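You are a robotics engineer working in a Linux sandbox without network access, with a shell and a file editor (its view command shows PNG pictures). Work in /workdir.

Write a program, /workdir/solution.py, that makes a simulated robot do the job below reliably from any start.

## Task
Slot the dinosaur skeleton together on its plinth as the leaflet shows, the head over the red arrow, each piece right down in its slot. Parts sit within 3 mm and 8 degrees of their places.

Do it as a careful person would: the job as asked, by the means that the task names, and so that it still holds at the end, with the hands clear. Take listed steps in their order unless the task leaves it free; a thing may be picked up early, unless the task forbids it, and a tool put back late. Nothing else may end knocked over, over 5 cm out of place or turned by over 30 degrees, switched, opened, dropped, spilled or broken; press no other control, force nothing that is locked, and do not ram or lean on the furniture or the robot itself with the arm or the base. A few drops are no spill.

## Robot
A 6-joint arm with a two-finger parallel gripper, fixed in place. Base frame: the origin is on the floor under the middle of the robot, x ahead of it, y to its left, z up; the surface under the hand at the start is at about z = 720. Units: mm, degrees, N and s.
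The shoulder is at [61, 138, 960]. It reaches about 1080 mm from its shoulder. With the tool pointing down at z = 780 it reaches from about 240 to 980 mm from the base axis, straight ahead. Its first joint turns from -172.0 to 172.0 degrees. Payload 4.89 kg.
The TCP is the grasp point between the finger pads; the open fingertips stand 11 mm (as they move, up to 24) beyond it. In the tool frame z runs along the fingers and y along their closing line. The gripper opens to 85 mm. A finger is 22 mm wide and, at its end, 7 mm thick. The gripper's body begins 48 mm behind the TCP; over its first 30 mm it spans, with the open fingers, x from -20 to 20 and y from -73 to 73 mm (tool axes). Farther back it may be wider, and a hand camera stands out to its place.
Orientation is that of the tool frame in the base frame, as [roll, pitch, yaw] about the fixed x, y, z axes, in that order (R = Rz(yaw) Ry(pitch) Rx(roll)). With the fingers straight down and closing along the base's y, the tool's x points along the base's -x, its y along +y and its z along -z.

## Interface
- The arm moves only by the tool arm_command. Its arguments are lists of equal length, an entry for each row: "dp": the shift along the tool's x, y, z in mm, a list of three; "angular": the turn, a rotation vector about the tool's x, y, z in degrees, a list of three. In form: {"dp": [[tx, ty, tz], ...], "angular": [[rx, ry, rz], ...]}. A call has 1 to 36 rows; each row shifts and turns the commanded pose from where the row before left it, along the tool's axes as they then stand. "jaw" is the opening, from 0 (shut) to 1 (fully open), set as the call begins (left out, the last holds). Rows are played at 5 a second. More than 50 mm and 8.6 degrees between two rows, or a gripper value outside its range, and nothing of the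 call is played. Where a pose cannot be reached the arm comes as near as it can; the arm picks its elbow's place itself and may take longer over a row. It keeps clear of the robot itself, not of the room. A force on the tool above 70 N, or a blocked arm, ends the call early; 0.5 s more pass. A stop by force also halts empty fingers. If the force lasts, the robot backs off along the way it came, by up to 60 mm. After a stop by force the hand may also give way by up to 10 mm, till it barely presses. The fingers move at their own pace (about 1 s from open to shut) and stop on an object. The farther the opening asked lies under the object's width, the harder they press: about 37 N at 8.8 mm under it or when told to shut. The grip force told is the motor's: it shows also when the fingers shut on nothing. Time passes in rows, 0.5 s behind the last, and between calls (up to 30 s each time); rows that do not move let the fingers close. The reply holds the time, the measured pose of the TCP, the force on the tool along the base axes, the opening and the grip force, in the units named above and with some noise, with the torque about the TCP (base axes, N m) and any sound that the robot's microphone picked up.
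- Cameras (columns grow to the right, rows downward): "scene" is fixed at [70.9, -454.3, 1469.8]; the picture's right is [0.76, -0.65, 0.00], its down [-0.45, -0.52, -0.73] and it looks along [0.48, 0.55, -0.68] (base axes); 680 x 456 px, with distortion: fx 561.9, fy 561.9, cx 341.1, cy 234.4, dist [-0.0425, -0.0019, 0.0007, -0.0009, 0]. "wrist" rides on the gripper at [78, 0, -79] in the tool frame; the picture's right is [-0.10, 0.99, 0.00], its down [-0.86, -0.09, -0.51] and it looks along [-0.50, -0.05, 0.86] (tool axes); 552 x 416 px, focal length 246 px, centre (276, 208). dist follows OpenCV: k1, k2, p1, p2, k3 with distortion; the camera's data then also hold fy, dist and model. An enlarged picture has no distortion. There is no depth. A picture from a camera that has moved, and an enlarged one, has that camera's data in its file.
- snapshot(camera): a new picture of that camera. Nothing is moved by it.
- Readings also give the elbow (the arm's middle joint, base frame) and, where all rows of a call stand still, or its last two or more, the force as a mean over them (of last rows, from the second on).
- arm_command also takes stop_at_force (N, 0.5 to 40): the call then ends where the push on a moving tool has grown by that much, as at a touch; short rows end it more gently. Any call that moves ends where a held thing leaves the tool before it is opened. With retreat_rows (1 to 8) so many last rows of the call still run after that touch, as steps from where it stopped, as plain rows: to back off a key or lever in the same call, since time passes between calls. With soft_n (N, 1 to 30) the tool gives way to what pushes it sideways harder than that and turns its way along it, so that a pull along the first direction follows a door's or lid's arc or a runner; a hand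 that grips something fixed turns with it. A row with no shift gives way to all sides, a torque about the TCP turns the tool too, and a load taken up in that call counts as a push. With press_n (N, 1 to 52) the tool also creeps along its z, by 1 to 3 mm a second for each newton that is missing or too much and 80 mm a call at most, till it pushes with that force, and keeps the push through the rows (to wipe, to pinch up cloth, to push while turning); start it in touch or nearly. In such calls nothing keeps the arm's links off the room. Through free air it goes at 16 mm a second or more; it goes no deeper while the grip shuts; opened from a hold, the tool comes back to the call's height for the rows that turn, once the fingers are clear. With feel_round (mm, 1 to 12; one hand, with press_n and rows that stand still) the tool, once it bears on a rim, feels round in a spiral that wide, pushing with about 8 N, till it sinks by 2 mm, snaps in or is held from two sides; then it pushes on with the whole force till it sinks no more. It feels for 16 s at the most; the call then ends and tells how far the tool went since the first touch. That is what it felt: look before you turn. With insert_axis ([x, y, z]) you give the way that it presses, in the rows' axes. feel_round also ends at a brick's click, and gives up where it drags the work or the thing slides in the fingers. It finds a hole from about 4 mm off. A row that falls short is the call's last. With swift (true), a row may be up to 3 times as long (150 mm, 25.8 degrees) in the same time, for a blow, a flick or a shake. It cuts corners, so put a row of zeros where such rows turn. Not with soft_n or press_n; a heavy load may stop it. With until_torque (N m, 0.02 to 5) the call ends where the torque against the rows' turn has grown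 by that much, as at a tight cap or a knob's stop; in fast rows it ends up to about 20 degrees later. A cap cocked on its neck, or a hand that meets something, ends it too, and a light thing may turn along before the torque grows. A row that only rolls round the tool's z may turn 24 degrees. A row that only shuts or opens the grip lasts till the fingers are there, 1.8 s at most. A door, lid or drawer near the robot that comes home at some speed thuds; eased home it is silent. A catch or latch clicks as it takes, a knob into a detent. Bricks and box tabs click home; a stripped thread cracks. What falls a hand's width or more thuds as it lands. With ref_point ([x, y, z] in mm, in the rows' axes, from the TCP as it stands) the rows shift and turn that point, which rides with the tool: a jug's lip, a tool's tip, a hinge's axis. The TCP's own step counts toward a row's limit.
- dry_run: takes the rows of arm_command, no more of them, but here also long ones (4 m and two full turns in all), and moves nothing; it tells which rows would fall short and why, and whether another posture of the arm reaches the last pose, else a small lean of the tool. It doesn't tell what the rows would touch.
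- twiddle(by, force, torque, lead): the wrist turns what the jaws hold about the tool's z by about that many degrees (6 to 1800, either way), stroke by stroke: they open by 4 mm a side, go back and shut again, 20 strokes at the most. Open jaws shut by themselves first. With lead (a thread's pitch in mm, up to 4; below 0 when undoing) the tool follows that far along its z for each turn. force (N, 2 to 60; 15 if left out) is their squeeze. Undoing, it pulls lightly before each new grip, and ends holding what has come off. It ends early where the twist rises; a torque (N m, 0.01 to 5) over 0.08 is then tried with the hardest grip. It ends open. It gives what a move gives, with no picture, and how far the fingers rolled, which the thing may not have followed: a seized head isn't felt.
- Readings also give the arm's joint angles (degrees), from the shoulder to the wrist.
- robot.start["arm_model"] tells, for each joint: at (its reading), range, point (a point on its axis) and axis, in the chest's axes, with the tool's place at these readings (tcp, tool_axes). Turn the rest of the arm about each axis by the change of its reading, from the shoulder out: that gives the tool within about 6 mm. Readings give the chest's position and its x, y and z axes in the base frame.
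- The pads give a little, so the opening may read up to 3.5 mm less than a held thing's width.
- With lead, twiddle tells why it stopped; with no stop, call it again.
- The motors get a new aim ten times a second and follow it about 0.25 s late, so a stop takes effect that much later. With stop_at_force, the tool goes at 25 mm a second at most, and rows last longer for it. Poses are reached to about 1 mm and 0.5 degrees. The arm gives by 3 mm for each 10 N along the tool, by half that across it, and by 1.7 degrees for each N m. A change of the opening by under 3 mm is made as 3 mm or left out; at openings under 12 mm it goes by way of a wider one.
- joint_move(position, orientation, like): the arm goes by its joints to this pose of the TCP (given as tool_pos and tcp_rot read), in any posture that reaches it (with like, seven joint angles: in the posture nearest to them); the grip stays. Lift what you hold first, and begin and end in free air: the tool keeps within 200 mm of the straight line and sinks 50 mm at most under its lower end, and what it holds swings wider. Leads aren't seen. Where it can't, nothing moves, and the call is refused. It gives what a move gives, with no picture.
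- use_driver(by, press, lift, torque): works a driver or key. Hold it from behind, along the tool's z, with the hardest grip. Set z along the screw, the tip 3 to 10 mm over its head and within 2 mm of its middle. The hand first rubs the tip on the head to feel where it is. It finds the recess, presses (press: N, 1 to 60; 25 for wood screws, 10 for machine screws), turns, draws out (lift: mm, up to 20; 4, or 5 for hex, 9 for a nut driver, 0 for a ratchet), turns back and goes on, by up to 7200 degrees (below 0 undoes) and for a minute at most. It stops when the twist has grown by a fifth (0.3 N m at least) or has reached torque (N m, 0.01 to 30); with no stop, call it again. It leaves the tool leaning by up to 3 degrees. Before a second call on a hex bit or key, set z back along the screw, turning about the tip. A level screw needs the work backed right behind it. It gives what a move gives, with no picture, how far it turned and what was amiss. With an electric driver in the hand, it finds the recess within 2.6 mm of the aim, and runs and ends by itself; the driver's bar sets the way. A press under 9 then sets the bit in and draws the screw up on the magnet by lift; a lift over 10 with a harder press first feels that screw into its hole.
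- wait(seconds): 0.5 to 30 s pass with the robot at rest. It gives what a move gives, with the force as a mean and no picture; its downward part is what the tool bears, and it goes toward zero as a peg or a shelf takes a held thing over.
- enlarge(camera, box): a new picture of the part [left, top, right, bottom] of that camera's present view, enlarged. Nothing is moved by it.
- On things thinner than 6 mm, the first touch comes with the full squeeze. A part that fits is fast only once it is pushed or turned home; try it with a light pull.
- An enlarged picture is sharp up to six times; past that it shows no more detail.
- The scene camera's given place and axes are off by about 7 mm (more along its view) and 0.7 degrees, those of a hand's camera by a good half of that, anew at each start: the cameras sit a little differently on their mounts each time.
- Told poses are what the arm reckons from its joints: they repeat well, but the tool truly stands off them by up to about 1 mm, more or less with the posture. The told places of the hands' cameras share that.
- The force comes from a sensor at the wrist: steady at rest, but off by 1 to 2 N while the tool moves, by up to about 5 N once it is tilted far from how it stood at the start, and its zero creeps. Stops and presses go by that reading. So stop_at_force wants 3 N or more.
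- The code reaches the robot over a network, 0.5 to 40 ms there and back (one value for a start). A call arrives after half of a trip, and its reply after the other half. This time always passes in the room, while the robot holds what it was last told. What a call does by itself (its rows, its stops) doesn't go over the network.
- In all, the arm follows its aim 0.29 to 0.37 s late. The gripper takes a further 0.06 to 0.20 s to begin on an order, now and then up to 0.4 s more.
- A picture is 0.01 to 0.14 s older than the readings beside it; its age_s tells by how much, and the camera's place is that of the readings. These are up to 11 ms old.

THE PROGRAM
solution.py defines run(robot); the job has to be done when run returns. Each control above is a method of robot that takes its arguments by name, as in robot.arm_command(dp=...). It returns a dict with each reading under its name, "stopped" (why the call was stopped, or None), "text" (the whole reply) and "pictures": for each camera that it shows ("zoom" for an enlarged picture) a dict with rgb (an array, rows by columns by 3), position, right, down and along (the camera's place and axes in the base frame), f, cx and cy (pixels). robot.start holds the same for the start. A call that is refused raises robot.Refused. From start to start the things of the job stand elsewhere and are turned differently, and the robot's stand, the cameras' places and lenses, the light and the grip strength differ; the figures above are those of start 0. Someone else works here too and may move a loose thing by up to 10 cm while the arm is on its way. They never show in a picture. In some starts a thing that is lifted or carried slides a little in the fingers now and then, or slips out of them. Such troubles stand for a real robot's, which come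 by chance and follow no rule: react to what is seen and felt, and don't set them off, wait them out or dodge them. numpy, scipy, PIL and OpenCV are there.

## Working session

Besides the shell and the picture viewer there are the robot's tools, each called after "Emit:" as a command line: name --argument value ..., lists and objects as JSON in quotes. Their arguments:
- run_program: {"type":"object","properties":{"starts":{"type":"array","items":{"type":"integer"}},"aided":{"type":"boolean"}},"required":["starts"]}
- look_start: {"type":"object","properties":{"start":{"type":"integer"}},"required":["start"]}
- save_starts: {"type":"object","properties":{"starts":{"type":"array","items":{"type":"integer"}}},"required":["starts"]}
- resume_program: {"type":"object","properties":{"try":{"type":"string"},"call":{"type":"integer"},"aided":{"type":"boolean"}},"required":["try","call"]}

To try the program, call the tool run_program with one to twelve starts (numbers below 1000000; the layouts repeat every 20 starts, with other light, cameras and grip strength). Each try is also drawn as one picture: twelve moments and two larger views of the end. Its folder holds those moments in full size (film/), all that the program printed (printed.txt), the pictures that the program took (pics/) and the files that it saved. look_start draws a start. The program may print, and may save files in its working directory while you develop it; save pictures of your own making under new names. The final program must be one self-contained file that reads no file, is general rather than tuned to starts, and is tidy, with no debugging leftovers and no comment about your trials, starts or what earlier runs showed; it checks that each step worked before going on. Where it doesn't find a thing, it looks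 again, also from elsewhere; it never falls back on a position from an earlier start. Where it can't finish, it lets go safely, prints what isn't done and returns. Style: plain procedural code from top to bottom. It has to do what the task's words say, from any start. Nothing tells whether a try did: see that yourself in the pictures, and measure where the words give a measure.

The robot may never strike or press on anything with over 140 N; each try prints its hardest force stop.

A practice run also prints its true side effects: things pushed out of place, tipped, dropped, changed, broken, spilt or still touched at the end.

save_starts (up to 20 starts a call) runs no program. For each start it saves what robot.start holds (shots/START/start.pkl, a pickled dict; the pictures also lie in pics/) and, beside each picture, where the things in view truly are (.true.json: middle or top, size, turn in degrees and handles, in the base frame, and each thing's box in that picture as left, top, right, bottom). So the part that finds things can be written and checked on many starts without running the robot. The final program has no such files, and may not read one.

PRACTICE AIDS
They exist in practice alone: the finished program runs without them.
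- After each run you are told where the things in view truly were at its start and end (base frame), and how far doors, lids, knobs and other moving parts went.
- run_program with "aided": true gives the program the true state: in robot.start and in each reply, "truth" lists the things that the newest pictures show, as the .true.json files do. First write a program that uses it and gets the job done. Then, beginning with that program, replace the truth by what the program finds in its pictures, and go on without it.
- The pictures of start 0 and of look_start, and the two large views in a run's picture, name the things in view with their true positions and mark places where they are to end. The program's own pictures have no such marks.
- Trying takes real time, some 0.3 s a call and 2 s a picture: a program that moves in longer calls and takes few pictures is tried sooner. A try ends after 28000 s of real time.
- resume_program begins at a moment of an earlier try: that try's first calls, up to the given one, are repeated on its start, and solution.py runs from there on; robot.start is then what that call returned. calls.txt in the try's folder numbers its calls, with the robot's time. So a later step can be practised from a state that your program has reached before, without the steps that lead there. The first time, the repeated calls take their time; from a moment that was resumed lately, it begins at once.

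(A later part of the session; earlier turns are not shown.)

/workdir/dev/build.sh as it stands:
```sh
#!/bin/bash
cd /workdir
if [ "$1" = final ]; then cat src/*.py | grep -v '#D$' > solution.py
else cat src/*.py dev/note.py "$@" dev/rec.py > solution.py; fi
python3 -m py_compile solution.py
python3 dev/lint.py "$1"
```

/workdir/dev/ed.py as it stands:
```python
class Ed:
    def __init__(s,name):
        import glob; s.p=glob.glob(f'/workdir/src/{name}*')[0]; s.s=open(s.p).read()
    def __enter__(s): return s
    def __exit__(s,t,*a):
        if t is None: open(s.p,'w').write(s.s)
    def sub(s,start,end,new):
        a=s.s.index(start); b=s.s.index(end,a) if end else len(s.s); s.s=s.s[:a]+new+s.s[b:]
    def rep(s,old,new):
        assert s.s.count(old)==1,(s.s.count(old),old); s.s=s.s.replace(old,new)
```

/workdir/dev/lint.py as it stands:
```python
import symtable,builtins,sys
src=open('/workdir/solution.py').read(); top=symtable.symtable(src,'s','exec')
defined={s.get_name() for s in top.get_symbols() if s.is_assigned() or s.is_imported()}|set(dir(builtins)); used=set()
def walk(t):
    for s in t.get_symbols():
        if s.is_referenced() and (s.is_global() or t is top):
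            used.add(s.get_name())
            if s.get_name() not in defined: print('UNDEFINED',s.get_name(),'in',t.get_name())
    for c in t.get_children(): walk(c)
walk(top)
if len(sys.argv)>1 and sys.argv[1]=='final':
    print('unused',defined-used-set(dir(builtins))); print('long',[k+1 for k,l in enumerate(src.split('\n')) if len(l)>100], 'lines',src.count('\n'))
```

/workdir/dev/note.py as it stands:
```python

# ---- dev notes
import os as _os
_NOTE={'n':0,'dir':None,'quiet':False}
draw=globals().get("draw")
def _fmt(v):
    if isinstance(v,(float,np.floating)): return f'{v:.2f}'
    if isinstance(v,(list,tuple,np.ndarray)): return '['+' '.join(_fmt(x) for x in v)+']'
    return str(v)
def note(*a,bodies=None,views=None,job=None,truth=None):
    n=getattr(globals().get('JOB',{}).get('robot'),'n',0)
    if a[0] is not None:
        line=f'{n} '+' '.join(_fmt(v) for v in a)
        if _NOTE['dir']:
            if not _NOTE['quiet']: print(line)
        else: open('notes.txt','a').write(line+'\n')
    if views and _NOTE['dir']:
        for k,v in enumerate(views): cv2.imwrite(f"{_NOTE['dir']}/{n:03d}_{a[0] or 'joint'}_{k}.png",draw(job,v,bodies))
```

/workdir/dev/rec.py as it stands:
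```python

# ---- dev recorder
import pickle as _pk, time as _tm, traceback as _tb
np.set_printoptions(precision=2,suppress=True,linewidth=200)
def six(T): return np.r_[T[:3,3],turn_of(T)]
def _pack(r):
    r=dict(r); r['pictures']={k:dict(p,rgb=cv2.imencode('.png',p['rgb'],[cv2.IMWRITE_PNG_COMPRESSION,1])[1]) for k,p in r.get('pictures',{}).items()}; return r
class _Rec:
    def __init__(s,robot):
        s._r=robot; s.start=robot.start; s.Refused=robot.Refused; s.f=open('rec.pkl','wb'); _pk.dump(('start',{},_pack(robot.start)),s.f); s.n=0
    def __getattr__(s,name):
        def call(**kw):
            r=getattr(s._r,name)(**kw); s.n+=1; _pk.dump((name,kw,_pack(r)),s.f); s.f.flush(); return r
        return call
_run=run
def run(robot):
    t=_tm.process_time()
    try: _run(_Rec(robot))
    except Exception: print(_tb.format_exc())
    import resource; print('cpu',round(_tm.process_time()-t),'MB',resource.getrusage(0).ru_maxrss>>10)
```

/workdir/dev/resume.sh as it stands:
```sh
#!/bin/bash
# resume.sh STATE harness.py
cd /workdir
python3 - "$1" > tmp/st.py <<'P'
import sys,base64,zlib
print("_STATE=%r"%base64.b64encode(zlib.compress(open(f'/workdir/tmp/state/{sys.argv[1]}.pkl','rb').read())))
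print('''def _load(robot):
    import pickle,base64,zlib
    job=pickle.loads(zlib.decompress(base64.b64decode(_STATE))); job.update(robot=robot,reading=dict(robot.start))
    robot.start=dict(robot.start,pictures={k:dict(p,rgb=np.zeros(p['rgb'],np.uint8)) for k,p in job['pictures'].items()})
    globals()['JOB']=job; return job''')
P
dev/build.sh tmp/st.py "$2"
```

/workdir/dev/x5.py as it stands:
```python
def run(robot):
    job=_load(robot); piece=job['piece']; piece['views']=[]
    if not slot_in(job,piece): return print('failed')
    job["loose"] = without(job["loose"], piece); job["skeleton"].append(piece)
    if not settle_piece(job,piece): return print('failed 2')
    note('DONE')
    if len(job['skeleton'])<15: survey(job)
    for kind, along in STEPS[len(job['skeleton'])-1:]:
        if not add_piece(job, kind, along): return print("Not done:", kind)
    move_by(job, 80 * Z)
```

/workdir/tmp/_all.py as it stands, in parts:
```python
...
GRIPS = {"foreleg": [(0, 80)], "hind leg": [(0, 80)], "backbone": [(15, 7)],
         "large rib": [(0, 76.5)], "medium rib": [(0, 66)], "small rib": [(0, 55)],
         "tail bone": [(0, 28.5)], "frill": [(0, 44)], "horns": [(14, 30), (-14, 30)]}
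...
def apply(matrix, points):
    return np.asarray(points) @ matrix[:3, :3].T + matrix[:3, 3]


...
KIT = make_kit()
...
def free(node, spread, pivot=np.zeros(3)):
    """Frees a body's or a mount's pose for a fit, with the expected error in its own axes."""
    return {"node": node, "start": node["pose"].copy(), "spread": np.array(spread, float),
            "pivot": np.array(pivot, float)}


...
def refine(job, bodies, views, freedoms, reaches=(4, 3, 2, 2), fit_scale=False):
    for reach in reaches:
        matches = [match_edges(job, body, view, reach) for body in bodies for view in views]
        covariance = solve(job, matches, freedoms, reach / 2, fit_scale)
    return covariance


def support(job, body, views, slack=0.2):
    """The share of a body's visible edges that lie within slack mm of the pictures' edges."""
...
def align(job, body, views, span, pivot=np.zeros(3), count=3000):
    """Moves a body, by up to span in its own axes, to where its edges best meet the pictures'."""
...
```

```bash
cd /workdir && grep -n "DRAG" runs/055_start11/notes.txt | head -20; grep -n "inspect horns" runs/055_start11/notes.txt | tail -8; sed -n 1,110p src/20_geom.py; ls tmp/state
```

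```text
416:875 DRAG [22.98 19.28 0.00] [-0.20 0.84 13.83] [-1.10 1.40 0.20]
679:1420 DRAG [15.00 25.98 0.00] [0.49 -0.13 13.31] [-0.70 1.50 -0.90]
681:1433 DRAG [15.00 25.98 0.00] [0.38 -0.39 12.32] [-1.00 0.60 -1.00]
683:1446 DRAG [15.00 25.98 0.00] [0.07 0.87 11.45] [-2.00 1.50 -1.00]
685:1459 DRAG [15.00 25.98 0.00] [-0.14 0.04 11.97] [-1.30 1.60 0.10]
687:1472 DRAG [15.00 25.98 0.00] [-0.23 0.27 12.01] [-1.10 1.50 -0.80]
689:1485 DRAG [15.00 25.98 0.00] [-0.94 0.42 11.67] [-0.40 1.00 -1.20]
691:1498 DRAG [15.00 25.98 0.00] [0.63 0.15 12.82] [-0.90 0.80 -0.10]
693:1511 DRAG [15.00 25.98 0.00] [-0.25 -0.11 12.66] [-0.80 1.30 -0.40]
695:1524 DRAG [15.00 25.98 0.00] [-0.08 -0.23 12.31] [-0.60 1.10 -0.70]
697:1537 DRAG [15.00 25.98 0.00] [0.07 0.18 12.06] [-0.40 0.50 0.20]
699:1550 DRAG [15.00 25.98 0.00] [-0.69 0.31 12.38] [-0.60 0.00 0.20]
701:1563 DRAG [15.00 25.98 0.00] [0.01 0.47 12.30] [-0.90 0.50 -0.50]
703:1576 DRAG [22.98 19.28 0.00] [-1.01 -0.09 11.62] [-0.60 0.30 -0.70]
688:1483 inspect horns 0.81 0.79 [111.41 -70.76 8.17 -26.42 13.16 156.94]
690:1496 inspect horns 0.81 0.84 [112.04 -70.50 7.85 -26.71 13.18 157.12]
692:1509 inspect horns 0.81 0.77 [112.90 -70.02 7.94 -26.16 13.01 156.28]
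694:1522 inspect horns 0.81 0.80 [114.20 -69.40 8.21 -26.59 13.51 155.48]
696:1535 inspect horns 0.81 0.82 [114.60 -68.94 8.32 -26.87 14.08 155.57]
698:1548 inspect horns 0.81 0.80 [115.88 -67.58 7.85 -27.44 14.23 157.50]
700:1561 inspect horns 0.81 0.77 [115.92 -67.52 8.21 -28.37 13.96 158.42]
702:1574 inspect horns 0.81 0.76 [117.75 -67.35 8.56 -27.63 14.05 157.07]
THICKNESS = 5.97
PLINTH_SIZE = (260.0, 120.3, 19.4)
PLINTH_SLOTS = ((77.0, 6.4, 71.9), (-77.0, 6.4, 89.2))  # place along the plinth, width, length
ARROW = ((95.7, -19.1), (124.4, 0.0), (95.7, 19.1))
PLINTH_SLOT_DEPTH = 13.2
LEGS, LEG_PLACE = ("foreleg", "hind leg"), 77.0
JOINT_DEPTH = 27.0  # how far two slotted plates slide into one another, at most
HOVER = JOINT_DEPTH + 14  # how far over its seat a piece is held to be measured
# The leaflet's order, with each piece's place along the skeleton.
STEPS = (("foreleg", 77.0), ("hind leg", -77.0), ("backbone", 0.0), ("large rib", -10.3),
         ("large rib", 10.7), ("medium rib", -31.8), ("medium rib", 31.8), ("small rib", -52.9),
         ("small rib", 53.0), ("tail bone", -104.0), ("tail bone", -129.2), ("tail bone", -154.2),
         ("frill", 109.8), ("horns", 136.7))
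# Where the fingertips may take each kind of piece, in its outline's axes.
GRIPS = {"foreleg": [(0, 80)], "hind leg": [(0, 80)], "backbone": [(15, 7)],
         "large rib": [(0, 76.5)], "medium rib": [(0, 66)], "small rib": [(0, 55)],
         "tail bone": [(0, 28.5)], "frill": [(0, 44)], "horns": [(14, 30), (-14, 30)]}
# Where a fallen piece may be pinched by its edges: x, y, the closing line's angle, and the width.
PINCHES = {"foreleg": [(28.3, 57, 15, 19), (26, 19, 0, 19), (16, 89, 90, 33)],
           "hind leg": [(37.3, 56, 10, 19), (34.6, 19, 0, 19), (14, 89, 90, 33)],
           "backbone": [(0, 17, 90, 35), (42, 13, 81, 36), (-42, 13, 99, 37), (92, 3, 88, 34),
                        (-92, 3, 97, 34)],
           "large rib": [(0, 83, 0, 16), (39, 27, 15, 9)],
           "medium rib": [(0, 72.3, 0, 16), (32.5, 24, 15, 9)],
           "small rib": [(0, 61, 0, 16), (26, 14, 5, 9)],
           "tail bone": [(0, 19, 0, 39), (0, 20, 90, 40)],
           "frill": [(0, 47, 0, 79), (0, 35, 90, 70), (1.3, 32.6, 59, 76)],
           "horns": [(0, 44, 0, 50), (0, 8, 0, 29)]}
# How a piece may be put down to be taken anew: cost, tilt from lying flat, and roll in its plane.
# It stands, rights itself, lies flat, or falls flat.
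RESTING_POSTURES = ((0, 90, 0), (8, 90, 20), (8, 90, -20), (15, 0, 0), (15, 180, 0), (25, 50, 90),
                    (25, 50, -90), (25, 50, 180), (25, 130, 90), (25, 130, -90), (25, 130, 180))
STEEPEST_LEAN = 57.0  # of the tool from the vertical
LANES = (-155.0, 105.0)  # across the board: the ways past the racks and the skeleton
CARRYING_HEIGHT = 30.0
LEAFLET_FOOT = 180.0  # across the board; the leaflet leans back from there
PLINTH_TOP_GUESS = 746.0
RACK_HEIGHT = 17.0
BOARD_SIZE = (320.0, 790.0)  # across and along, at most
SKELETON_HEIGHT = 160.0
HEAVIEST_LOAD = 3.0  # more than any piece weighs, and less than the plinth
ARM_GIVE = 0.4  # mm for each newton along the tool
COLOURS = {  # hue from, hue to, saturation from, saturation to
    "foreleg": (120, 205, 0.17, 1), "hind leg": (60, 135, 0.27, 1), "backbone": (11, 58, 0.2, 0.8),
    "large rib": (-20, 24, 0.45, 1), "medium rib": (3, 36, 0.55, 1), "small rib": (21, 64, 0.5, 1),
    "frill": (177, 250, 0.22, 1), "horns": (6, 80, 0.02, 0.66), "tail bone": (250, 370, 0.22, 0.75),
}
# The grid over the board on which loose pieces are looked for, in the work frame, and the
# directions of edge that are told apart there.
GRID_CORNER, GRID_CELL, GRID_SIZE = (-240, -495, -12), 3.0, (160, 331, 60)
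TANGENTS = np.array([way / np.linalg.norm(way)
                     for way in np.array([*np.ndindex(3, 3, 3)])[:13] - 1])
LEAST_MERIT, CLEAR_MERIT = 0.74, 0.85  # of a fit that is believed, and of one beyond doubt
PROBE_WEIGHTS = np.repeat([1 / 90, 0.35 / 30, -0.3 / 30], [90, 30, 30])  # rim, face, surroundings

X, Y, Z = np.eye(3)


# ---------------------------------------------------------------- poses

def pose(axes=np.eye(3), origin=(0, 0, 0)):
    matrix = np.eye(4)
    matrix[:3, :3], matrix[:3, 3] = axes, origin
    return matrix


def shift(*vector):
    return pose(origin=vector)


def turn(vector):
    return pose(Rotation.from_rotvec(vector, degrees=True).as_matrix())


def inverse(matrix):
    return pose(matrix[:3, :3].T, -matrix[:3, :3].T @ matrix[:3, 3])


def apply(matrix, points):
    return np.asarray(points) @ matrix[:3, :3].T + matrix[:3, 3]


def turn_of(matrix):
    return Rotation.from_matrix(matrix[:3, :3]).as_rotvec(degrees=True)


def nudged(matrix, change, pivot=np.zeros(3)):
    """The pose shifted by change[:3] and turned by change[3:] about a pivot, in its own axes."""
    return matrix @ shift(*(pivot + change[:3])) @ turn(change[3:]) @ shift(*-pivot)


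def gap_between(first, second):
    """How much two poses differ: millimetres of shift and degrees of turn together."""
    step = inverse(first) @ second
    return np.linalg.norm([*step[:3, 3], *turn_of(step)])


def unit(vectors):
    return vectors / np.maximum(np.linalg.norm(vectors, axis=-1, keepdims=True), 1e-9)


def heading(vector):
    return np.degrees(np.arctan2(vector[1], vector[0]))


def wrapped(angle):
    return (angle + 180) % 360 - 180


def pointing_down(position, yaw):
040_start20_100.pkl
040_start20_131.pkl
040_start20_193.pkl
040_start20_224.pkl
040_start20_255.pkl
040_start20_286.pkl
040_start20_317.pkl
040_start20_348.pkl
040_start20_379.pkl
040_start20_434.pkl
040_start20_512.pkl
040_start20_56.pkl
040_start20_614.pkl
040_start20_63.pkl
040_start20_669.pkl
040_start20_93.pkl
040_start25_116.pkl
040_start25_160.pkl
040_start25_191.pkl
040_start25_222.pkl
040_start25_254.pkl
040_start25_286.pkl
040_start25_317.pkl
040_start25_350.pkl
040_start25_389.pkl
040_start25_485.pkl
040_start25_56.pkl
040_start25_590.pkl
040_start25_643.pkl
040_start25_85.pkl
046_start34_118.pkl
046_start34_181.pkl
046_start34_213.pkl
046_start34_244.pkl
046_start34_275.pkl
046_start34_315.pkl
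046_start34_372.pkl
046_start34_404.pkl
046_start34_455.pkl
046_start34_509.pkl
046_start34_56.pkl
046_start34_86.pkl
055_start11_1014.pkl
055_start11_1154.pkl
055_start11_1208.pkl
055_start11_129.pkl
055_start11_136.pkl
055_start11_167.pkl
055_start11_227.pkl
055_start11_258.pkl
055_start11_334.pkl
055_start11_364.pkl
055_start11_369.pkl
055_start11_454.pkl
055_start11_56.pkl
055_start11_568.pkl
055_start11_730.pkl
```

```bash
cd /workdir && python3 - <<'P'
import sys; sys.path.insert(0,'dev')
from ed import Ed
with Ed('70') as e:
    e.rep('''    fits = []
    for doubt in (1, 5):
        fit = dict(piece)
        align(job, fit, views, spans * (doubt, doubt, 1, 1, 1, doubt), pads, 3000 * doubt)
        refine(job, [fit], views, [free(fit, spans / 2, pads)], (6, 4, 3, 2, 2))
        fits.append((support(job, fit, views) - doubt / 30, fit["pose"]))
''','''    planned, fits = piece["pose"], []
    for doubt in (1, 5):
        piece["pose"] = planned
        align(job, piece, views, spans * (doubt, doubt, 1, 1, 1, doubt), pads, 3000 * doubt)
        refine(job, [piece], views, [free(piece, spans / 2, pads)], (6, 4, 3, 2, 2))
        fits.append((support(job, piece, views) - doubt / 30, piece["pose"]))
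''')
    e.rep('''    spot = apply(placing, (*GRIPS[piece["kind"]][0], 0))
''','''    spot = apply(placing, job["random"].choice(KIT[piece["kind"]]["face"]))
''')
P
sed -i "s/piece\['views'\]=\[\]$/piece['views']=[]; job.setdefault('lost at',{})/" dev/x5.py; head -3 dev/x5.py; dev/resume.sh 055_start11_1208 dev/x5.py
```

```text
def run(robot):
    job=_load(robot); piece=job['piece']; piece['views']=[]; job.setdefault('lost at',{})
    if not slot_in(job,piece): return print('failed')
```

Emit:
resume_program --try "055_start11" --call 1208 --aided true

```text
start 11: the program ran to its end; ended at 2312 s after 85 calls; force stops 0; side effects: none; picture: runs/056_start11/film.png
truly, at the start (base frame, mm): hind leg piece middle [551.0, 291.0, 791.0], turned 90.0 degrees; foreleg piece middle [554.0, -165.0, 791.0], turned 90.0 degrees; backbone middle [715.0, 80.0, 768.0], turned 82.0 degrees; small rib middle [551.0, 323.0, 772.0], turned 90.0 degrees; medium rib middle [555.0, -229.0, 778.0], turned 90.0 degrees; large rib middle [551.0, 226.0, 783.0], turned 90.0 degrees; large rib middle [555.0, -293.0, 783.0], turned 90.0 degrees; medium rib middle [550.0, 387.0, 778.0], turned 90.0 degrees; small rib middle [554.0, -133.0, 772.0], turned 90.0 degrees; tail bone middle [551.0, 258.0, 758.0], turned 90.0 degrees; tail bone middle [551.0, 355.0, 758.0], turned 90.0 degrees; tail bone middle [555.0, -261.0, 758.0], turned -90.0 degrees; neck frill middle [687.0, -236.0, 773.0], turned 90.0 degrees; horn piece middle [553.0, -197.0, 765.0], turned 90.0 degrees; dinosaur plinth middle [600.0, 47.0, 745.0], turned -90.0 degrees; black work board middle [595.0, 47.0, 740.0], turned -90.0 degrees
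truly, at the end (base frame, mm): hind leg piece middle [601.0, 123.0, 794.0], turned 90.0 degrees; foreleg piece middle [602.0, -29.0, 794.0], turned 90.0 degrees; backbone middle [601.0, 52.0, 836.0], turned -89.0 degrees; small rib middle [602.0, -5.0, 844.0], turned 90.0 degrees; medium rib middle [601.0, 78.0, 843.0], turned 90.0 degrees; large rib middle [602.0, 58.0, 840.0], turned 90.0 degrees; large rib middle [602.0, 36.0, 839.0], turned 91.0 degrees; medium rib middle [602.0, 15.0, 843.0], turned 90.0 degrees; small rib middle [601.0, 99.0, 845.0], turned 91.0 degrees; tail bone middle [601.0, 149.0, 845.0], turned -89.0 degrees; neck frill middle [603.0, -61.0, 860.0], turned 90.0 degrees; horn piece middle [603.0, -87.0, 854.0], turned 90.0 degrees; dinosaur plinth middle [602.0, 47.0, 745.0], turned -90.0 degrees; black work board middle [595.0, 47.0, 740.0], turned -90.0 degrees; leaflet middle [871.0, 9.0, 860.0], turned -90.0 degrees
cpu 9 MB 151
```

```bash
cd /workdir && cut -c1-170 runs/056_start11/notes.txt | head -50
```

```text
2 plinth [0.92 0.45] [-0.02 -0.15 0.16 -0.01]
4   joint sup horns 0.27
7 HOLDUP
7 joint horns [0.55 0.94] [0.28 -1.00 -0.00 -0.08 -0.11 -0.25]
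7 joint backbone [0.78 0.89] [0.24 -0.01 0.15 -0.01 0.08 0.18]
9   enter [-0.29 17.01 0.03] [0.80 0.10 0.51] -0.11 
11     bb [0.21 0.41 -0.13] [0.21 1.13 0.44] [0.81 0.49]
11   push [-0.31 17.15 -0.13] [0.80 0.10 0.51] -0.24 
14     bb [0.65 0.19 -0.06] [0.66 1.75 0.17] [0.87 0.48]
14   push [-0.24 14.22 -1.13] [1.30 1.00 0.20] -0.56 
17     bb [0.88 0.17 -0.05] [0.90 2.27 0.66] [0.85 0.53]
17   push [0.09 10.12 -0.76] [0.82 -1.53 -2.17] -0.76 
20     bb [1.02 0.03 -0.08] [1.03 1.57 0.33] [0.87 0.52]
20   push [0.03 9.05 -1.19] [1.40 0.49 0.21] -0.55 
23     bb [1.09 0.48 0.01] [1.13 3.98 0.54] [0.81 0.54]
23   push [0.22 7.64 -0.95] [0.49 -0.41 0.11] -1.29 
26     bb [0.30 0.74 -0.08] [0.43 7.11 0.69] [0.82 0.52]
26   push [0.43 6.36 -1.04] [-0.26 1.35 0.94] -2.38 
29     bb [0.61 0.33 -0.33] [0.89 9.57 0.80] [0.83 0.51]
29   push [0.26 5.71 -0.64] [-0.15 2.27 1.06] -3.47 
32     bb [0.14 0.59 0.03] [0.40 9.39 0.66] [0.82 0.50]
32   push [0.05 3.53 -0.45] [1.10 -0.04 0.01] -3.30 
35     bb [0.30 0.52 -0.17] [0.57 9.57 0.61] [0.87 0.51]
35   push [-0.01 2.27 -0.44] [0.96 -1.34 -0.01] -3.40 
38     bb [0.09 1.14 -0.24] [0.32 9.49 0.78] [0.75 0.48]
38   push [0.51 -0.10 -0.05] [-0.89 0.59 1.06] -3.13 
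43 plinth [0.93 0.93] [-0.19 0.54 -0.14 0.07]
45     bb [-0.21 0.19 -0.19] [-0.03 7.51 0.52] [0.63 0.76]
45 BACK [-0.21 0.19 -0.19] [-0.03 7.51 0.52] 1.94
45   leg [-0.07 0.07 -0.45] [1.04 -0.09 0.00] [0.56 0.93]
48   regrip 6.00 [0.50 1.60 -1.30]
48   entered [-1.04 -1.73 7.24] [0.50 1.60 -1.30] 
49   reseat [0.46 -0.13 0.04] [-2.30 2.40 12.40] 
51   centred [0.16 -0.13 0.04] [0.90 0.60 3.30]
55 plinth [0.89 0.92] [0.10 -0.04 -0.08 0.07]
57     bb [0.03 0.68 -0.04] [0.03 0.27 0.39] [0.83 0.81]
57 BACK [0.03 0.68 -0.04] [0.03 0.27 0.39] 0.12
60 CHECK horns [-0.10 3.64 -0.23] [-1.38 -0.42 0.84] [0.90 0.54]
63   regrip 5.50 [-0.20 -0.20 -0.70]
65     bb [0.12 0.50 -0.05] [0.13 -1.04 -0.23] [0.93 0.35]
65   push [0.12 3.38 -0.58] [-0.11 -0.62 1.89] 0.62 
68     bb [0.05 -0.39 0.09] [0.06 -1.67 -0.85] [0.86 0.38]
68   push [-0.27 3.02 -0.36] [1.20 -0.40 -0.30] 0.52 
71     bb [-0.15 0.16 0.19] [-0.15 0.25 -0.09] [0.93 0.42]
71   push [0.04 0.61 -0.20] [0.24 -1.59 0.20] 0.00 
74     bb [0.08 0.11 -0.01] [0.08 -0.39 0.26] [0.89 0.41]
74   push [0.15 0.41 -0.26] [-1.48 -0.55 -0.22] 0.22 
79 plinth [0.89 0.93] [0.18 0.11 0.11 0.01]
81     bb [-0.18 0.03 -0.05] [-0.18 0.48 0.51] [0.80 0.81]
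81 BACK [-0.18 0.03 -0.05] [-0.18 0.48 0.51] -1.85
```

View /workdir/runs/056_start11/film.png

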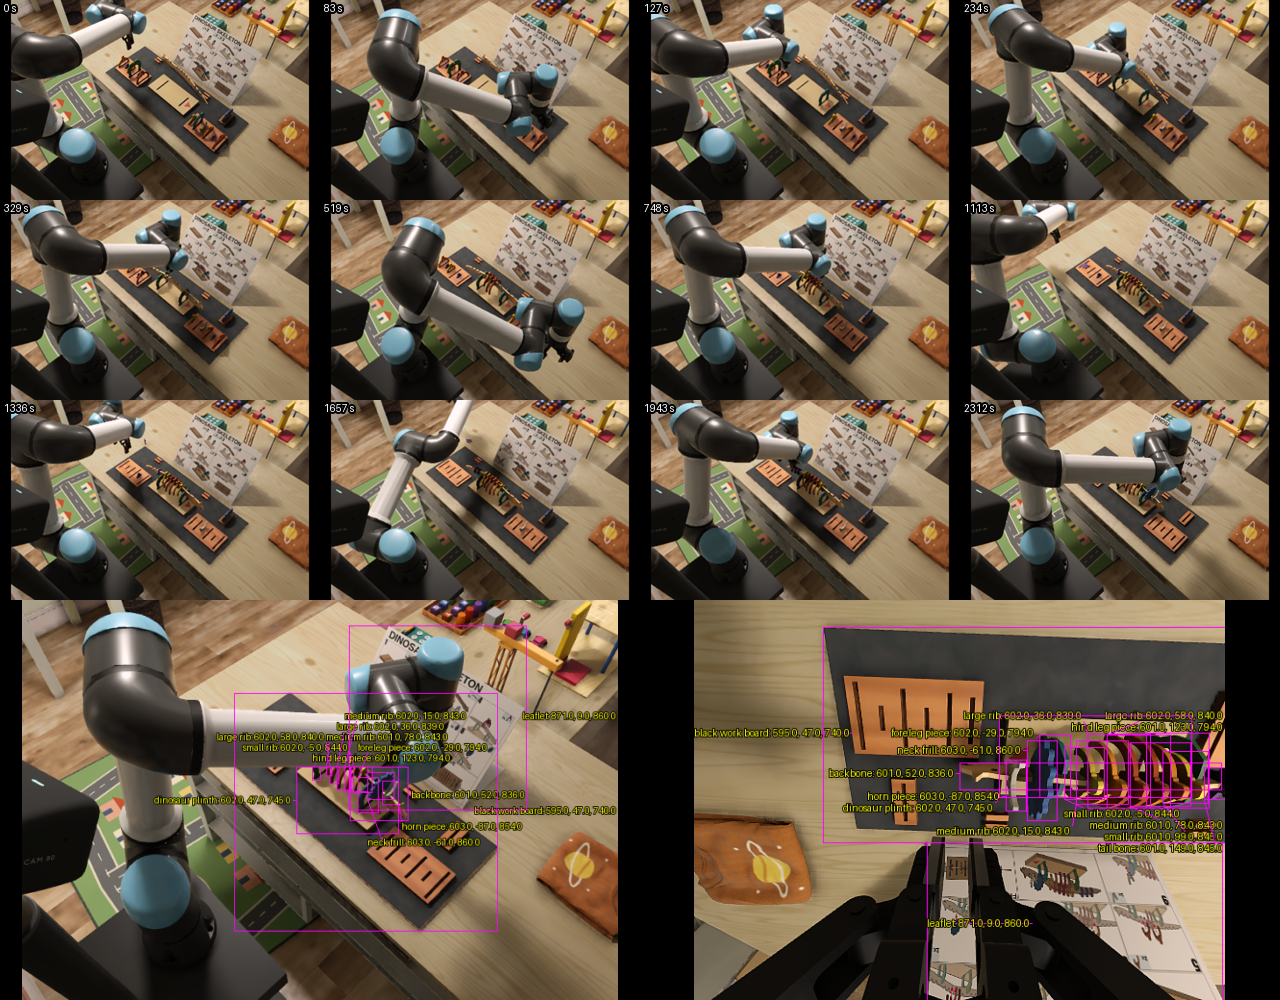

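```bash
cd /workdir && dev/build.sh && rm -rf tmp/src_057 && cp -r src tmp/src_057
```

```text
(no output)
```

Emit:
run_program --starts '[40,41,42,43,44,45]' --aided true

```text
start 40: the program ran to its end; ended at 1160 s after 720 calls; force stops 0; side effects: none; picture: runs/057_start40/film.png
truly, at the start (base frame, mm): hind leg piece middle [541.0, -304.0, 786.0], turned 93.0 degrees; foreleg piece middle [534.0, -171.0, 786.0], turned 93.0 degrees; backbone middle [684.0, 86.0, 762.0], turned 102.0 degrees; small rib middle [503.0, 333.0, 766.0], turned 93.0 degrees; medium rib middle [537.0, -238.0, 772.0], turned 93.0 degrees; large rib middle [509.0, 234.0, 778.0], turned 93.0 degrees; large rib middle [505.0, 300.0, 778.0], turned 93.0 degrees; medium rib middle [499.0, 400.0, 772.0], turned 93.0 degrees; small rib middle [532.0, -138.0, 766.0], turned 93.0 degrees; tail bone middle [508.0, 267.0, 752.0], turned 93.0 degrees; tail bone middle [502.0, 367.0, 752.0], turned 93.0 degrees; tail bone middle [540.0, -271.0, 752.0], turned 93.0 degrees; neck frill middle [675.0, -238.0, 767.0], turned 93.0 degrees; horn piece middle [534.0, -205.0, 759.0], turned 93.0 degrees
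truly, at the end (base frame, mm): hind leg piece middle [566.0, 131.0, 789.0], turned 93.0 degrees; foreleg piece middle [575.0, -26.0, 789.0], turned 93.0 degrees; backbone middle [570.0, 57.0, 833.0], turned -87.0 degrees; small rib middle [573.0, -1.0, 841.0], turned 94.0 degrees; medium rib middle [568.0, 85.0, 840.0], turned 92.0 degrees; large rib middle [569.0, 64.0, 837.0], turned 92.0 degrees; large rib middle [570.0, 41.0, 836.0], turned 94.0 degrees; medium rib middle [572.0, 20.0, 840.0], turned 93.0 degrees; small rib middle [567.0, 106.0, 842.0], turned 93.0 degrees; tail bone middle [563.0, 158.0, 842.0], turned 93.0 degrees; tail bone middle [562.0, 183.0, 835.0], turned 93.0 degrees; tail bone middle [561.0, 209.0, 827.0], turned 93.0 degrees; neck frill middle [576.0, -59.0, 858.0], turned 94.0 degrees; horn piece middle [578.0, -86.0, 852.0], turned 93.0 degrees; dinosaur plinth middle [570.0, 52.0, 739.0], turned -87.0 degrees; black work board middle [565.0, 50.0, 733.0], turned -87.0 degrees
cpu 179 MB 312

start 41: the program ran to its end; ended at 1260 s after 741 calls; force stops 0; side effects: none; picture: runs/057_start41/film.png
truly, at the start (base frame, mm): hind leg piece middle [544.0, 144.0, 787.0], turned -86.0 degrees; foreleg piece middle [575.0, -251.0, 787.0], turned 94.0 degrees; backbone middle [717.0, 18.0, 763.0], turned 101.0 degrees; small rib middle [537.0, 242.0, 767.0], turned 94.0 degrees; medium rib middle [580.0, -315.0, 773.0], turned 94.0 degrees; large rib middle [539.0, 209.0, 778.0], turned -86.0 degrees; large rib middle [585.0, -380.0, 778.0], turned 94.0 degrees; medium rib middle [534.0, 325.0, 770.0], turned 95.0 degrees; small rib middle [572.0, -218.0, 767.0], turned 94.0 degrees; tail bone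 middle [542.0, 177.0, 754.0], turned 94.0 degrees; tail bone middle [535.0, 274.0, 754.0], turned 94.0 degrees; tail bone middle [582.0, -348.0, 754.0], turned 94.0 degrees; neck frill middle [714.0, -313.0, 768.0], turned 94.0 degrees; horn piece middle [576.0, -283.0, 760.0], turned 94.0 degrees
truly, at the end (base frame, mm): hind leg piece middle [601.0, 45.0, 789.0], turned -86.0 degrees; foreleg piece middle [614.0, -108.0, 790.0], turned 94.0 degrees; backbone middle [607.0, -27.0, 832.0], turned -86.0 degrees; small rib middle [604.0, 21.0, 842.0], turned 95.0 degrees; medium rib middle [610.0, -63.0, 839.0], turned 95.0 degrees; large rib middle [608.0, -42.0, 836.0], turned -86.0 degrees; large rib middle [607.0, -20.0, 836.0], turned 93.0 degrees; medium rib middle [605.0, 0.0, 840.0], turned 94.0 degrees; small rib middle [611.0, -84.0, 840.0], turned 94.0 degrees; tail bone middle [598.0, 97.0, 834.0], turned 94.0 degrees; tail bone middle [599.0, 72.0, 841.0], turned 94.0 degrees; tail bone middle [596.0, 121.0, 827.0], turned 94.0 degrees; neck frill middle [616.0, -140.0, 857.0], turned 94.0 degrees; horn piece middle [618.0, -166.0, 850.0], turned 94.0 degrees; dinosaur plinth middle [607.0, -32.0, 741.0], turned -85.0 degrees; black work board middle [601.0, -34.0, 735.0], turned -86.0 degrees
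cpu 196 MB 312

start 42: the program ran to its end; ended at 1184 s after 721 calls; force stops 0; side effects: none; picture: runs/057_start42/film.png
truly, at the start (base frame, mm): hind leg piece middle [478.0, -352.0, 784.0], turned -96.0 degrees; foreleg piece middle [491.0, -223.0, 784.0], turned 84.0 degrees; backbone middle [678.0, 16.0, 763.0], turned 84.0 degrees; small rib middle [541.0, 268.0, 765.0], turned 84.0 degrees; medium rib middle [485.0, -288.0, 771.0], turned 84.0 degrees; large rib middle [525.0, 152.0, 773.0], turned 83.0 degrees; large rib middle [537.0, 235.0, 776.0], turned -96.0 degrees; medium rib middle [547.0, 332.0, 771.0], turned 84.0 degrees; small rib middle [494.0, -191.0, 765.0], turned 84.0 degrees; tail bone middle [534.0, 203.0, 751.0], turned 84.0 degrees; tail bone middle [544.0, 300.0, 751.0], turned 84.0 degrees; tail bone middle [482.0, -320.0, 751.0], turned -98.0 degrees; neck frill middle [617.0, -309.0, 766.0], turned 84.0 degrees; horn piece middle [487.0, -255.0, 758.0], turned 84.0 degrees; dinosaur plinth middle [560.0, -15.0, 738.0], turned -96.0 degrees; black work board middle [555.0, -14.0, 732.0], turned -96.0 degrees
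truly, at the end (base frame, mm): hind leg piece middle [569.0, 62.0, 787.0], turned -96.0 degrees; foreleg piece middle [554.0, -90.0, 787.0], turned 84.0 degrees; backbone middle [562.0, -9.0, 829.0], turned -96.0 degrees; small rib middle [556.0, -66.0, 838.0], turned 85.0 degrees; medium rib middle [565.0, 18.0, 837.0], turned 84.0 degrees; large rib middle [563.0, -3.0, 833.0], turned 83.0 degrees; large rib middle [561.0, -25.0, 833.0], turned -96.0 degrees; medium rib middle [558.0, -46.0, 836.0], turned 85.0 degrees; small rib middle [567.0, 38.0, 839.0], turned 85.0 degrees; tail bone middle [574.0, 113.0, 831.0], turned 85.0 degrees; tail bone middle [571.0, 89.0, 838.0], turned 84.0 degrees; tail bone middle [577.0, 138.0, 823.0], turned -95.0 degrees; neck frill middle [551.0, -122.0, 856.0], turned 84.0 degrees; horn piece middle [548.0, -149.0, 848.0], turned 85.0 degrees; dinosaur plinth middle [561.0, -14.0, 738.0], turned -96.0 degrees; black work board middle [556.0, -14.0, 732.0], turned -96.0 degrees
cpu 177 MB 310

start 43: the program ran to its end; ended at 1563 s after 930 calls; force stops 0; side effects: none; picture: runs/057_start43/film.png
truly, at the start (base frame, mm): hind leg piece middle [614.0, 68.0, 772.0], turned -92.0 degrees; foreleg piece middle [597.0, -314.0, 772.0], turned 88.0 degrees; backbone middle [765.0, -73.0, 752.0], turned 88.0 degrees; small rib middle [618.0, 162.0, 753.0], turned -93.0 degrees; medium rib middle [594.0, -377.0, 759.0], turned 88.0 degrees; large rib middle [617.0, 131.0, 764.0], turned -92.0 degrees; large rib middle [592.0, -440.0, 764.0], turned 88.0 degrees; medium rib middle [621.0, 225.0, 759.0], turned 88.0 degrees; small rib middle [599.0, -283.0, 753.0], turned 88.0 degrees; tail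 bone middle [615.0, 99.0, 740.0], turned 88.0 degrees; tail bone middle [619.0, 194.0, 740.0], turned 88.0 degrees; tail bone middle [593.0, -408.0, 740.0], turned 89.0 degrees; neck frill middle [723.0, -390.0, 754.0], turned 88.0 degrees; horn piece middle [595.0, -346.0, 747.0], turned -93.0 degrees
truly, at the end (base frame, mm): hind leg piece middle [656.0, -36.0, 775.0], turned -92.0 degrees; foreleg piece middle [650.0, -184.0, 775.0], turned 88.0 degrees; backbone middle [653.0, -105.0, 816.0], turned -93.0 degrees; small rib middle [650.0, -160.0, 824.0], turned -93.0 degrees; medium rib middle [651.0, -140.0, 823.0], turned 88.0 degrees; large rib middle [652.0, -121.0, 820.0], turned -93.0 degrees; large rib middle [653.0, -99.0, 820.0], turned 86.0 degrees; medium rib middle [654.0, -78.0, 823.0], turned 87.0 degrees; small rib middle [655.0, -59.0, 825.0], turned 88.0 degrees; tail bone middle [658.0, 14.0, 818.0], turned 87.0 degrees; tail bone middle [657.0, -10.0, 825.0], turned 87.0 degrees; tail bone middle [659.0, 38.0, 811.0], turned 87.0 degrees; neck frill middle [648.0, -214.0, 840.0], turned 88.0 degrees; horn piece middle [647.0, -240.0, 834.0], turned -92.0 degrees; dinosaur plinth middle [653.0, -110.0, 728.0], turned -92.0 degrees; black work board middle [648.0, -109.0, 722.0], turned -92.0 degrees
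cpu 196 MB 322

start 44: the program ran to its end; ended at 1796 s after 819 calls; force stops 0; side effects: dino tail3 on the floor; picture: runs/057_start44/film.png
truly, at the start (base frame, mm): hind leg piece middle [600.0, 233.0, 780.0], turned 94.0 degrees; foreleg piece middle [632.0, -235.0, 780.0], turned 94.0 degrees; backbone middle [768.0, 39.0, 756.0], turned 104.0 degrees; small rib middle [598.0, 266.0, 760.0], turned 94.0 degrees; medium rib middle [636.0, -301.0, 766.0], turned 94.0 degrees; large rib middle [604.0, 167.0, 772.0], turned 94.0 degrees; large rib middle [616.0, -363.0, 770.0], turned 88.0 degrees; medium rib middle [593.0, 332.0, 766.0], turned 94.0 degrees; small rib middle [630.0, -202.0, 760.0], turned 94.0 degrees; tail bone middle [602.0, 200.0, 746.0], turned 94.0 degrees; tail bone middle [596.0, 299.0, 746.0], turned 94.0 degrees; tail bone middle [639.0, -334.0, 746.0], turned 94.0 degrees; neck frill middle [773.0, -299.0, 761.0], turned 94.0 degrees; horn piece middle [633.0, -268.0, 753.0], turned 94.0 degrees; dinosaur plinth middle [666.0, -14.0, 733.0], turned -86.0 degrees; black work board middle [661.0, -14.0, 727.0], turned -86.0 degrees
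truly, at the end (base frame, mm): hind leg piece middle [662.0, 64.0, 783.0], turned 94.0 degrees; foreleg piece middle [672.0, -91.0, 783.0], turned 93.0 degrees; backbone middle [666.0, -9.0, 826.0], turned -87.0 degrees; small rib middle [670.0, -67.0, 835.0], turned 93.0 degrees; medium rib middle [665.0, 19.0, 834.0], turned 93.0 degrees; large rib middle [667.0, -25.0, 830.0], turned 94.0 degrees; large rib middle [666.0, -2.0, 830.0], turned 92.0 degrees; medium rib middle [669.0, -46.0, 833.0], turned 93.0 degrees; small rib middle [664.0, 40.0, 836.0], turned 93.0 degrees; tail bone middle [660.0, 91.0, 835.0], turned 93.0 degrees; tail bone middle [659.0, 116.0, 828.0], turned 93.0 degrees; neck frill middle [773.0, -299.0, 761.0], turned 94.0 degrees; horn piece middle [633.0, -268.0, 753.0], turned 94.0 degrees; dinosaur plinth middle [667.0, -13.0, 733.0], turned -86.0 degrees; black work board middle [661.0, -14.0, 727.0], turned -86.0 degrees; leaflet middle [959.0, 35.0, 847.0], turned -80.0 degrees
Not slotted in: tail bone, frill, horns
cpu 770 MB 332

start 45: the program ran to its end; ended at 1326 s after 799 calls; force stops 0; side effects: none; picture: runs/057_start45/film.png
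truly, at the start (base frame, mm): hind leg piece middle [564.0, 99.0, 782.0], turned 87.0 degrees; foreleg piece middle [541.0, -311.0, 782.0], turned 87.0 degrees; backbone middle [713.0, -65.0, 758.0], turned 98.0 degrees; small rib middle [570.0, 200.0, 762.0], turned 87.0 degrees; medium rib middle [538.0, -379.0, 768.0], turned 87.0 degrees; large rib middle [568.0, 166.0, 773.0], turned 87.0 degrees; large rib middle [511.0, -450.0, 772.0], turned 93.0 degrees; medium rib middle [574.0, 267.0, 768.0], turned 87.0 degrees; small rib middle [543.0, -278.0, 762.0], turned 87.0 degrees; tail bone middle [566.0, 133.0, 748.0], turned 87.0 degrees; tail bone middle [572.0, 234.0, 748.0], turned 87.0 degrees; tail bone middle [536.0, -413.0, 748.0], turned 87.0 degrees; neck frill middle [676.0, -394.0, 763.0], turned 87.0 degrees; horn piece middle [538.0, -345.0, 755.0], turned 87.0 degrees; dinosaur plinth middle [603.0, -92.0, 734.0], turned -93.0 degrees; black work board middle [598.0, -92.0, 728.0], turned -93.0 degrees
truly, at the end (base frame, mm): hind leg piece middle [609.0, -18.0, 785.0], turned 86.0 degrees; foreleg piece middle [600.0, -177.0, 785.0], turned 86.0 degrees; backbone middle [605.0, -93.0, 829.0], turned -94.0 degrees; small rib middle [601.0, -152.0, 838.0], turned 87.0 degrees; medium rib middle [607.0, -65.0, 837.0], turned 87.0 degrees; large rib middle [604.0, -109.0, 833.0], turned 87.0 degrees; large rib middle [605.0, -86.0, 833.0], turned 85.0 degrees; medium rib middle [603.0, -131.0, 836.0], turned 87.0 degrees; small rib middle [608.0, -43.0, 839.0], turned 87.0 degrees; tail bone middle [614.0, 61.0, 823.0], turned 86.0 degrees; tail bone middle [613.0, 35.0, 831.0], turned 87.0 degrees; tail bone middle [611.0, 9.0, 839.0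], turned 87.0 degrees; neck frill middle [598.0, -211.0, 855.0], turned 87.0 degrees; horn piece middle [596.0, -239.0, 848.0], turned 87.0 degrees; dinosaur plinth middle [605.0, -98.0, 734.0], turned -93.0 degrees; black work board middle [599.0, -92.0, 728.0], turned -93.0 degrees
cpu 183 MB 322
```

```bash
cd /workdir; python3 dev/score.py 057; grep -n "DONE" runs/057_start44/notes.txt | tail -2; awk '/DONE/{n++} n>=11' runs/057_start44/notes.txt | cut -c1-200 | head -50
```

```text
057_start40 worst 1.7  | rock 2 2 1 0 5 | lifts 14 enters 14 regrips 7 reseats 6 inspects 14
057_start41 worst 2.5 la-10[-1.7 1.0 -1.1]3 sm-53[-0.3 1.6 -0.9]0 sm53[-0.7 -0.5 -1.6]1 ta-104[-0.6 1.1 -1.4]1 ta-129[-0.5 2.3 -1.0]1 ta-154[0.4 2.4 0.0]1 | rock 0 4 6 0 5 | lifts 14 enters 14 regrips 5 reseats 4 inspects 14
057_start42 worst 2.4 fr110[-0.4 1.3 1.9]1 | rock 0 3 5 0 4 | lifts 14 enters 14 regrips 6 reseats 5 inspects 14
057_start43 worst 2.1 me-32[-1.4 -0.1 -1.3]3 sm53[-0.9 -1.3 -1.1]1 fr110[-1.5 -1.4 -0.6]1 ho137[-1.3 -1.5 0.3]1 | rock 0 4 8 0 4 | lifts 15 enters 14 regrips 12 reseats 9 inspects 15
057_start44 worst 220.3 ta-129[1.5 1.0 -0.4]2 ta-154[26.7 1.0 7.7]2 fr110[181.6 85.8 -90.5]0 ho137[113.7 -51.7 -91.2]1 | rock 0 1 | lifts 14 enters 11 regrips 3 reseats 3 inspects 50
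057_start45 worst 1.8 ho137[0.4 -1.6 0.8]1 | rock 0 4 6 0 3 | lifts 14 enters 15 regrips 9 reseats 7 inspects 14
280:464 DONE
313:520 DONE
520 DONE
523 plinth [0.94 0.95] [0.12 -0.20 -0.10 -0.01]
545 stock 3 [fr78 ho69 ta77]
549 inspect tail bone 0.62 0.45 [-10.72 133.36 128.90 9.55 130.01 -104.19]
553 inspect tail bone 0.51 0.24 [3.02 95.46 142.72 28.24 34.50 54.88]
557 inspect tail bone 0.53 0.35 [106.26 222.76 35.28 -99.39 -106.69 17.44]
561 inspect tail bone 0.53 0.32 [185.99 67.54 18.28 19.50 -117.13 -2.63]
565 inspect tail bone 0.52 0.36 [116.69 215.71 25.45 -13.05 39.30 -20.71]
569 inspect tail bone 0.54 0.32 [180.89 68.24 25.11 145.50 -13.45 -82.86]
573 inspect tail bone 0.51 0.37 [95.75 236.14 10.65 148.30 63.40 -48.21]
577 inspect tail bone 0.51 0.29 [121.14 -114.16 5.93 96.21 11.87 135.13]
585 inspect tail bone 0.77 0.78 [-47.02 -317.32 3.38 0.62 -127.11 -127.03]
585 plan 0.00 True 5.97 22.00 lean 0.00 1.97 yaw 4.11 3.14 [4.73 155.78 170.60]
586 route [1676.19 496.60 496.60 561.93 562.93]
589 seen 0.78 0.41
590   touch False [-0.43 -0.00 -0.19 0.10 0.10 0.01] [-0.20 0.60 0.50]
591 grip 6.00 23.20 [-0.50 1.00 0.60] [-0.43 -0.00 -0.19 0.10 0.10 0.01]
592   up 6.00 [-0.50 0.00 -0.90] False
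593 lift 0.00 [-155.35 -276.92 82.74] stopped in row 7: the held thing left the tool; the commande
597 inspect tail bone 0.77 0.31 [-30.95 -323.80 -11.14 -49.98 112.93 86.80]
600 plinth [0.93 0.95] [-0.14 0.03 0.00 0.00]
622 stock 3 [fr80 ho70 ta72]
626 inspect tail bone 0.72 0.87 [-142.12 -317.50 0.56 90.01 0.54 -0.18]
626 plan 0.00 True 5.97 22.00 lean 0.00 1.44 yaw 3.85 3.14 [4.54 155.92 170.60]
627 route [1433.44 456.60 456.60 572.93 572.93]
630 seen 0.91 0.35
631   touch False [0.08 -0.47 0.14 0.00 0.10 -0.05] [-0.70 0.00 0.20]
632 grip 6.00 23.60 [-0.50 0.20 0.30] [0.18 -0.47 0.04 0.30 -0.30 -0.05]
633   up 6.00 [-0.70 -0.80 0.20] False
634 lift 0.00 [-44.81 157.26 172.24] stopped in row 29: the held thing left the tool; the command
638 inspect tail bone 0.72 0.32 [-121.39 -324.38 9.58 91.76 -15.14 28.27]
641 plinth [0.92 0.96] [0.21 0.06 -0.03 0.01]
663 stock 3 [fr77 ho69]
667 inspect tail bone 0.62 0.35 [9.19 139.49 124.39 37.52 -110.13 128.34]
671 inspect tail bone 0.51 0.38 [97.52 239.73 11.10 -135.01 -78.91 40.40]
675 inspect tail bone 0.53 0.35 [120.49 212.53 15.34 2.98 42.26 -6.13]
679 inspect tail bone 0.51 0.31 [174.85 153.11 20.47 5.43 63.30 21.48]
683 inspect tail bone 0.51 0.31 [163.02 177.31 37.32 -142.79 -40.86 83.05]
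687 inspect tail bone 0.54 0.37 [97.30 -147.18 13.50 -15.51 16.51 -46.51]
691 inspect tail bone 0.52 0.38 [97.76 -118.16 18.62 -29.66 21.68 -139.48]
694 plinth [0.93 0.96] [0.07 -0.00 0.04 -0.01]
716 stock 3 [fr77 ho71]
720 inspect tail bone 0.62 0.49 [-11.11 133.04 129.57 10.67 137.31 -97.14]
724 inspect tail bone 0.50 0.39 [92.59 220.06 12.49 -37.51 -118.04 16.57]
728 inspect tail bone 0.53 0.38 [122.34 -142.17 8.55 19.91 23.39 67.80]
732 inspect tail bone 0.53 0.36 [96.00 -129.80 18.18 -126.39 -85.46 40.07]
736 inspect tail bone 0.52 0.35 [113.09 203.75 18.11 -44.70 -138.08 -0.55]
740 inspect tail bone 0.51 0.36 [99.13 -140.09 17.17 -19.61 40.88 -75.52]
744 inspect tail bone 0.51 0.30 [124.69 -141.06 -2.65 35.56 61.22 51.26]
748 inspect tail bone 0.51 0.36 [93.27 -149.01 26.66 -81.16 -114.02 17.38]
```

View /workdir/runs/057_start44/film.png

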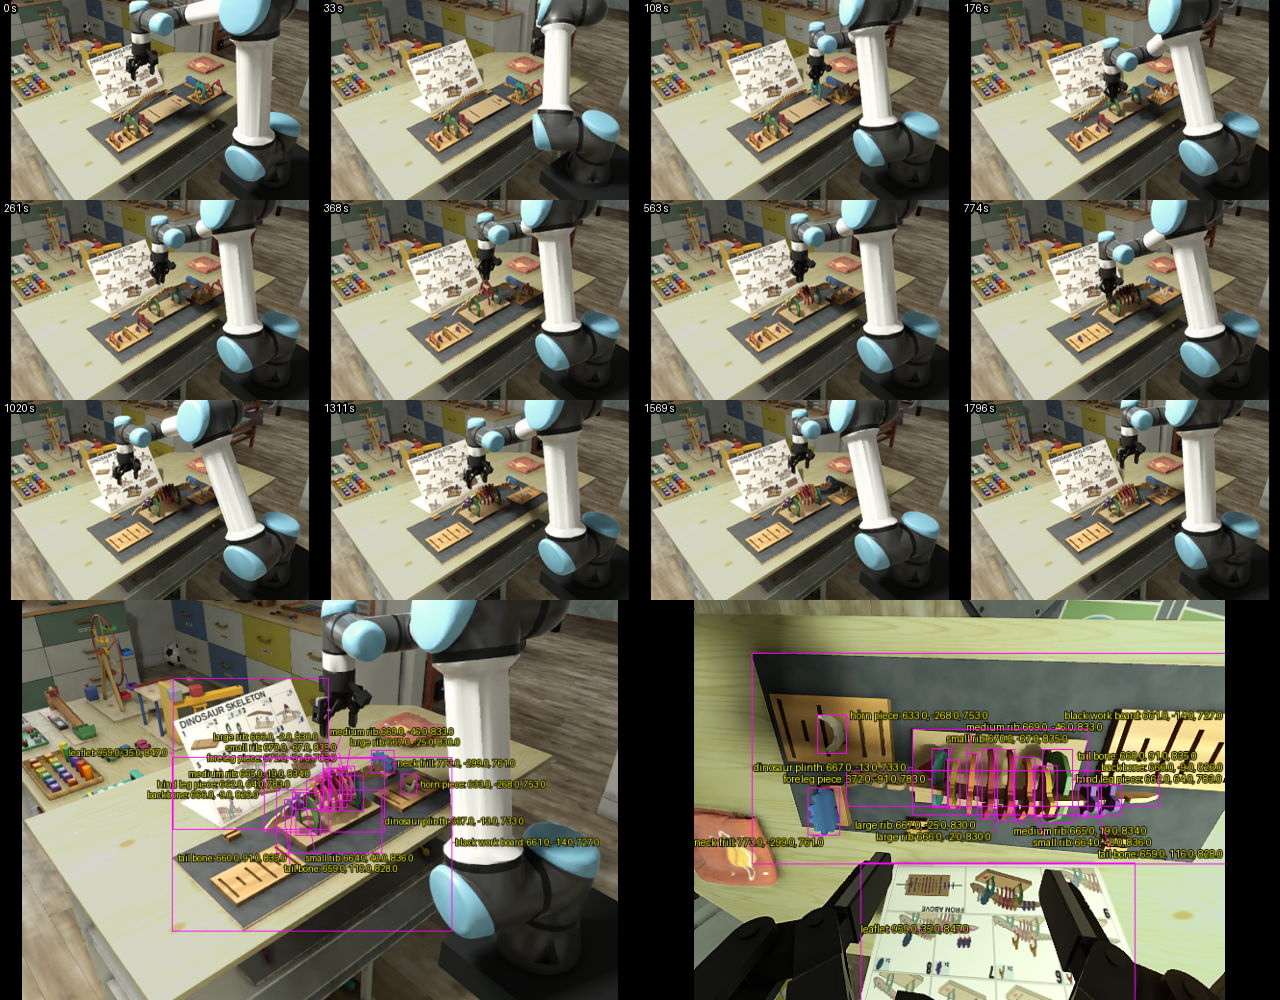

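```bash
cd /workdir && for r in runs/05[47]_start*; do echo -n "$r: "; grep -h " route " $r/notes.txt | python3 -c "
import sys,re
import numpy as np
print(''.join(str(int(np.argmin([float(x) for x in re.findall(r'[\d.]+',l.split('route')[1])]))) for l in sys.stdin))"; done; for r in runs/04[4-9]_start* runs/05[0-47]_start*; do if ! grep -q DROP $r/notes.txt 2>/dev/null; then grep -H " lift 0\.[0-9]* " $r/notes.txt 2>/dev/null | cut -c1-80; fi; done
```

```text
runs/054_start30: 40031311301333
runs/054_start32: 31013311313033
runs/054_start35: 310113311330133
runs/054_start36: 3110313113003133
runs/054_start37: 310131313330133
runs/054_start38: 43011311303133
runs/057_start40: 31013131303133
runs/057_start41: 30013313030133
runs/057_start42: 31013131330133
runs/057_start43: 300133111330133
runs/057_start44: 31011113130311
runs/057_start45: 30023131313033
runs/046_start28/notes.txt:81 lift 0.00 [101.98 253.03 144.27] stopped in row 7:
runs/046_start31/notes.txt:400 lift 0.00 [-46.94 211.83 81.48] stopped in row 6:
runs/046_start33/notes.txt:111 lift 0.00 [0.49 -14.69 169.97] stopped in row 25:
runs/046_start33/notes.txt:307 lift 0.00 [-48.29 352.63 121.37] stopped in row 7
runs/046_start33/notes.txt:485 lift 0.00 [-48.95 -318.79 83.37] stopped in row 7
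runs/054_start35/notes.txt:212 lift 0.00 [-48.79 359.65 122.39] stopped in row 7
runs/054_start36/notes.txt:81 lift 0.00 [-49.39 -352.98 135.89] stopped in row 7
runs/054_start36/notes.txt:357 lift 0.00 [-48.66 219.98 83.79] stopped in row 7:
runs/054_start37/notes.txt:331 lift 0.00 [-47.98 289.40 111.05] stopped in row 6
runs/057_start43/notes.txt:284 lift 0.00 [-47.10 -175.49 106.36] stopped in row 
runs/057_start44/notes.txt:231 lift 0.00 [-154.83 -281.36 121.14] stopped in row
runs/057_start44/notes.txt:593 lift 0.00 [-155.35 -276.92 82.74] stopped in row 
runs/057_start44/notes.txt:634 lift 0.00 [-44.81 157.26 172.24] stopped in row 2
```

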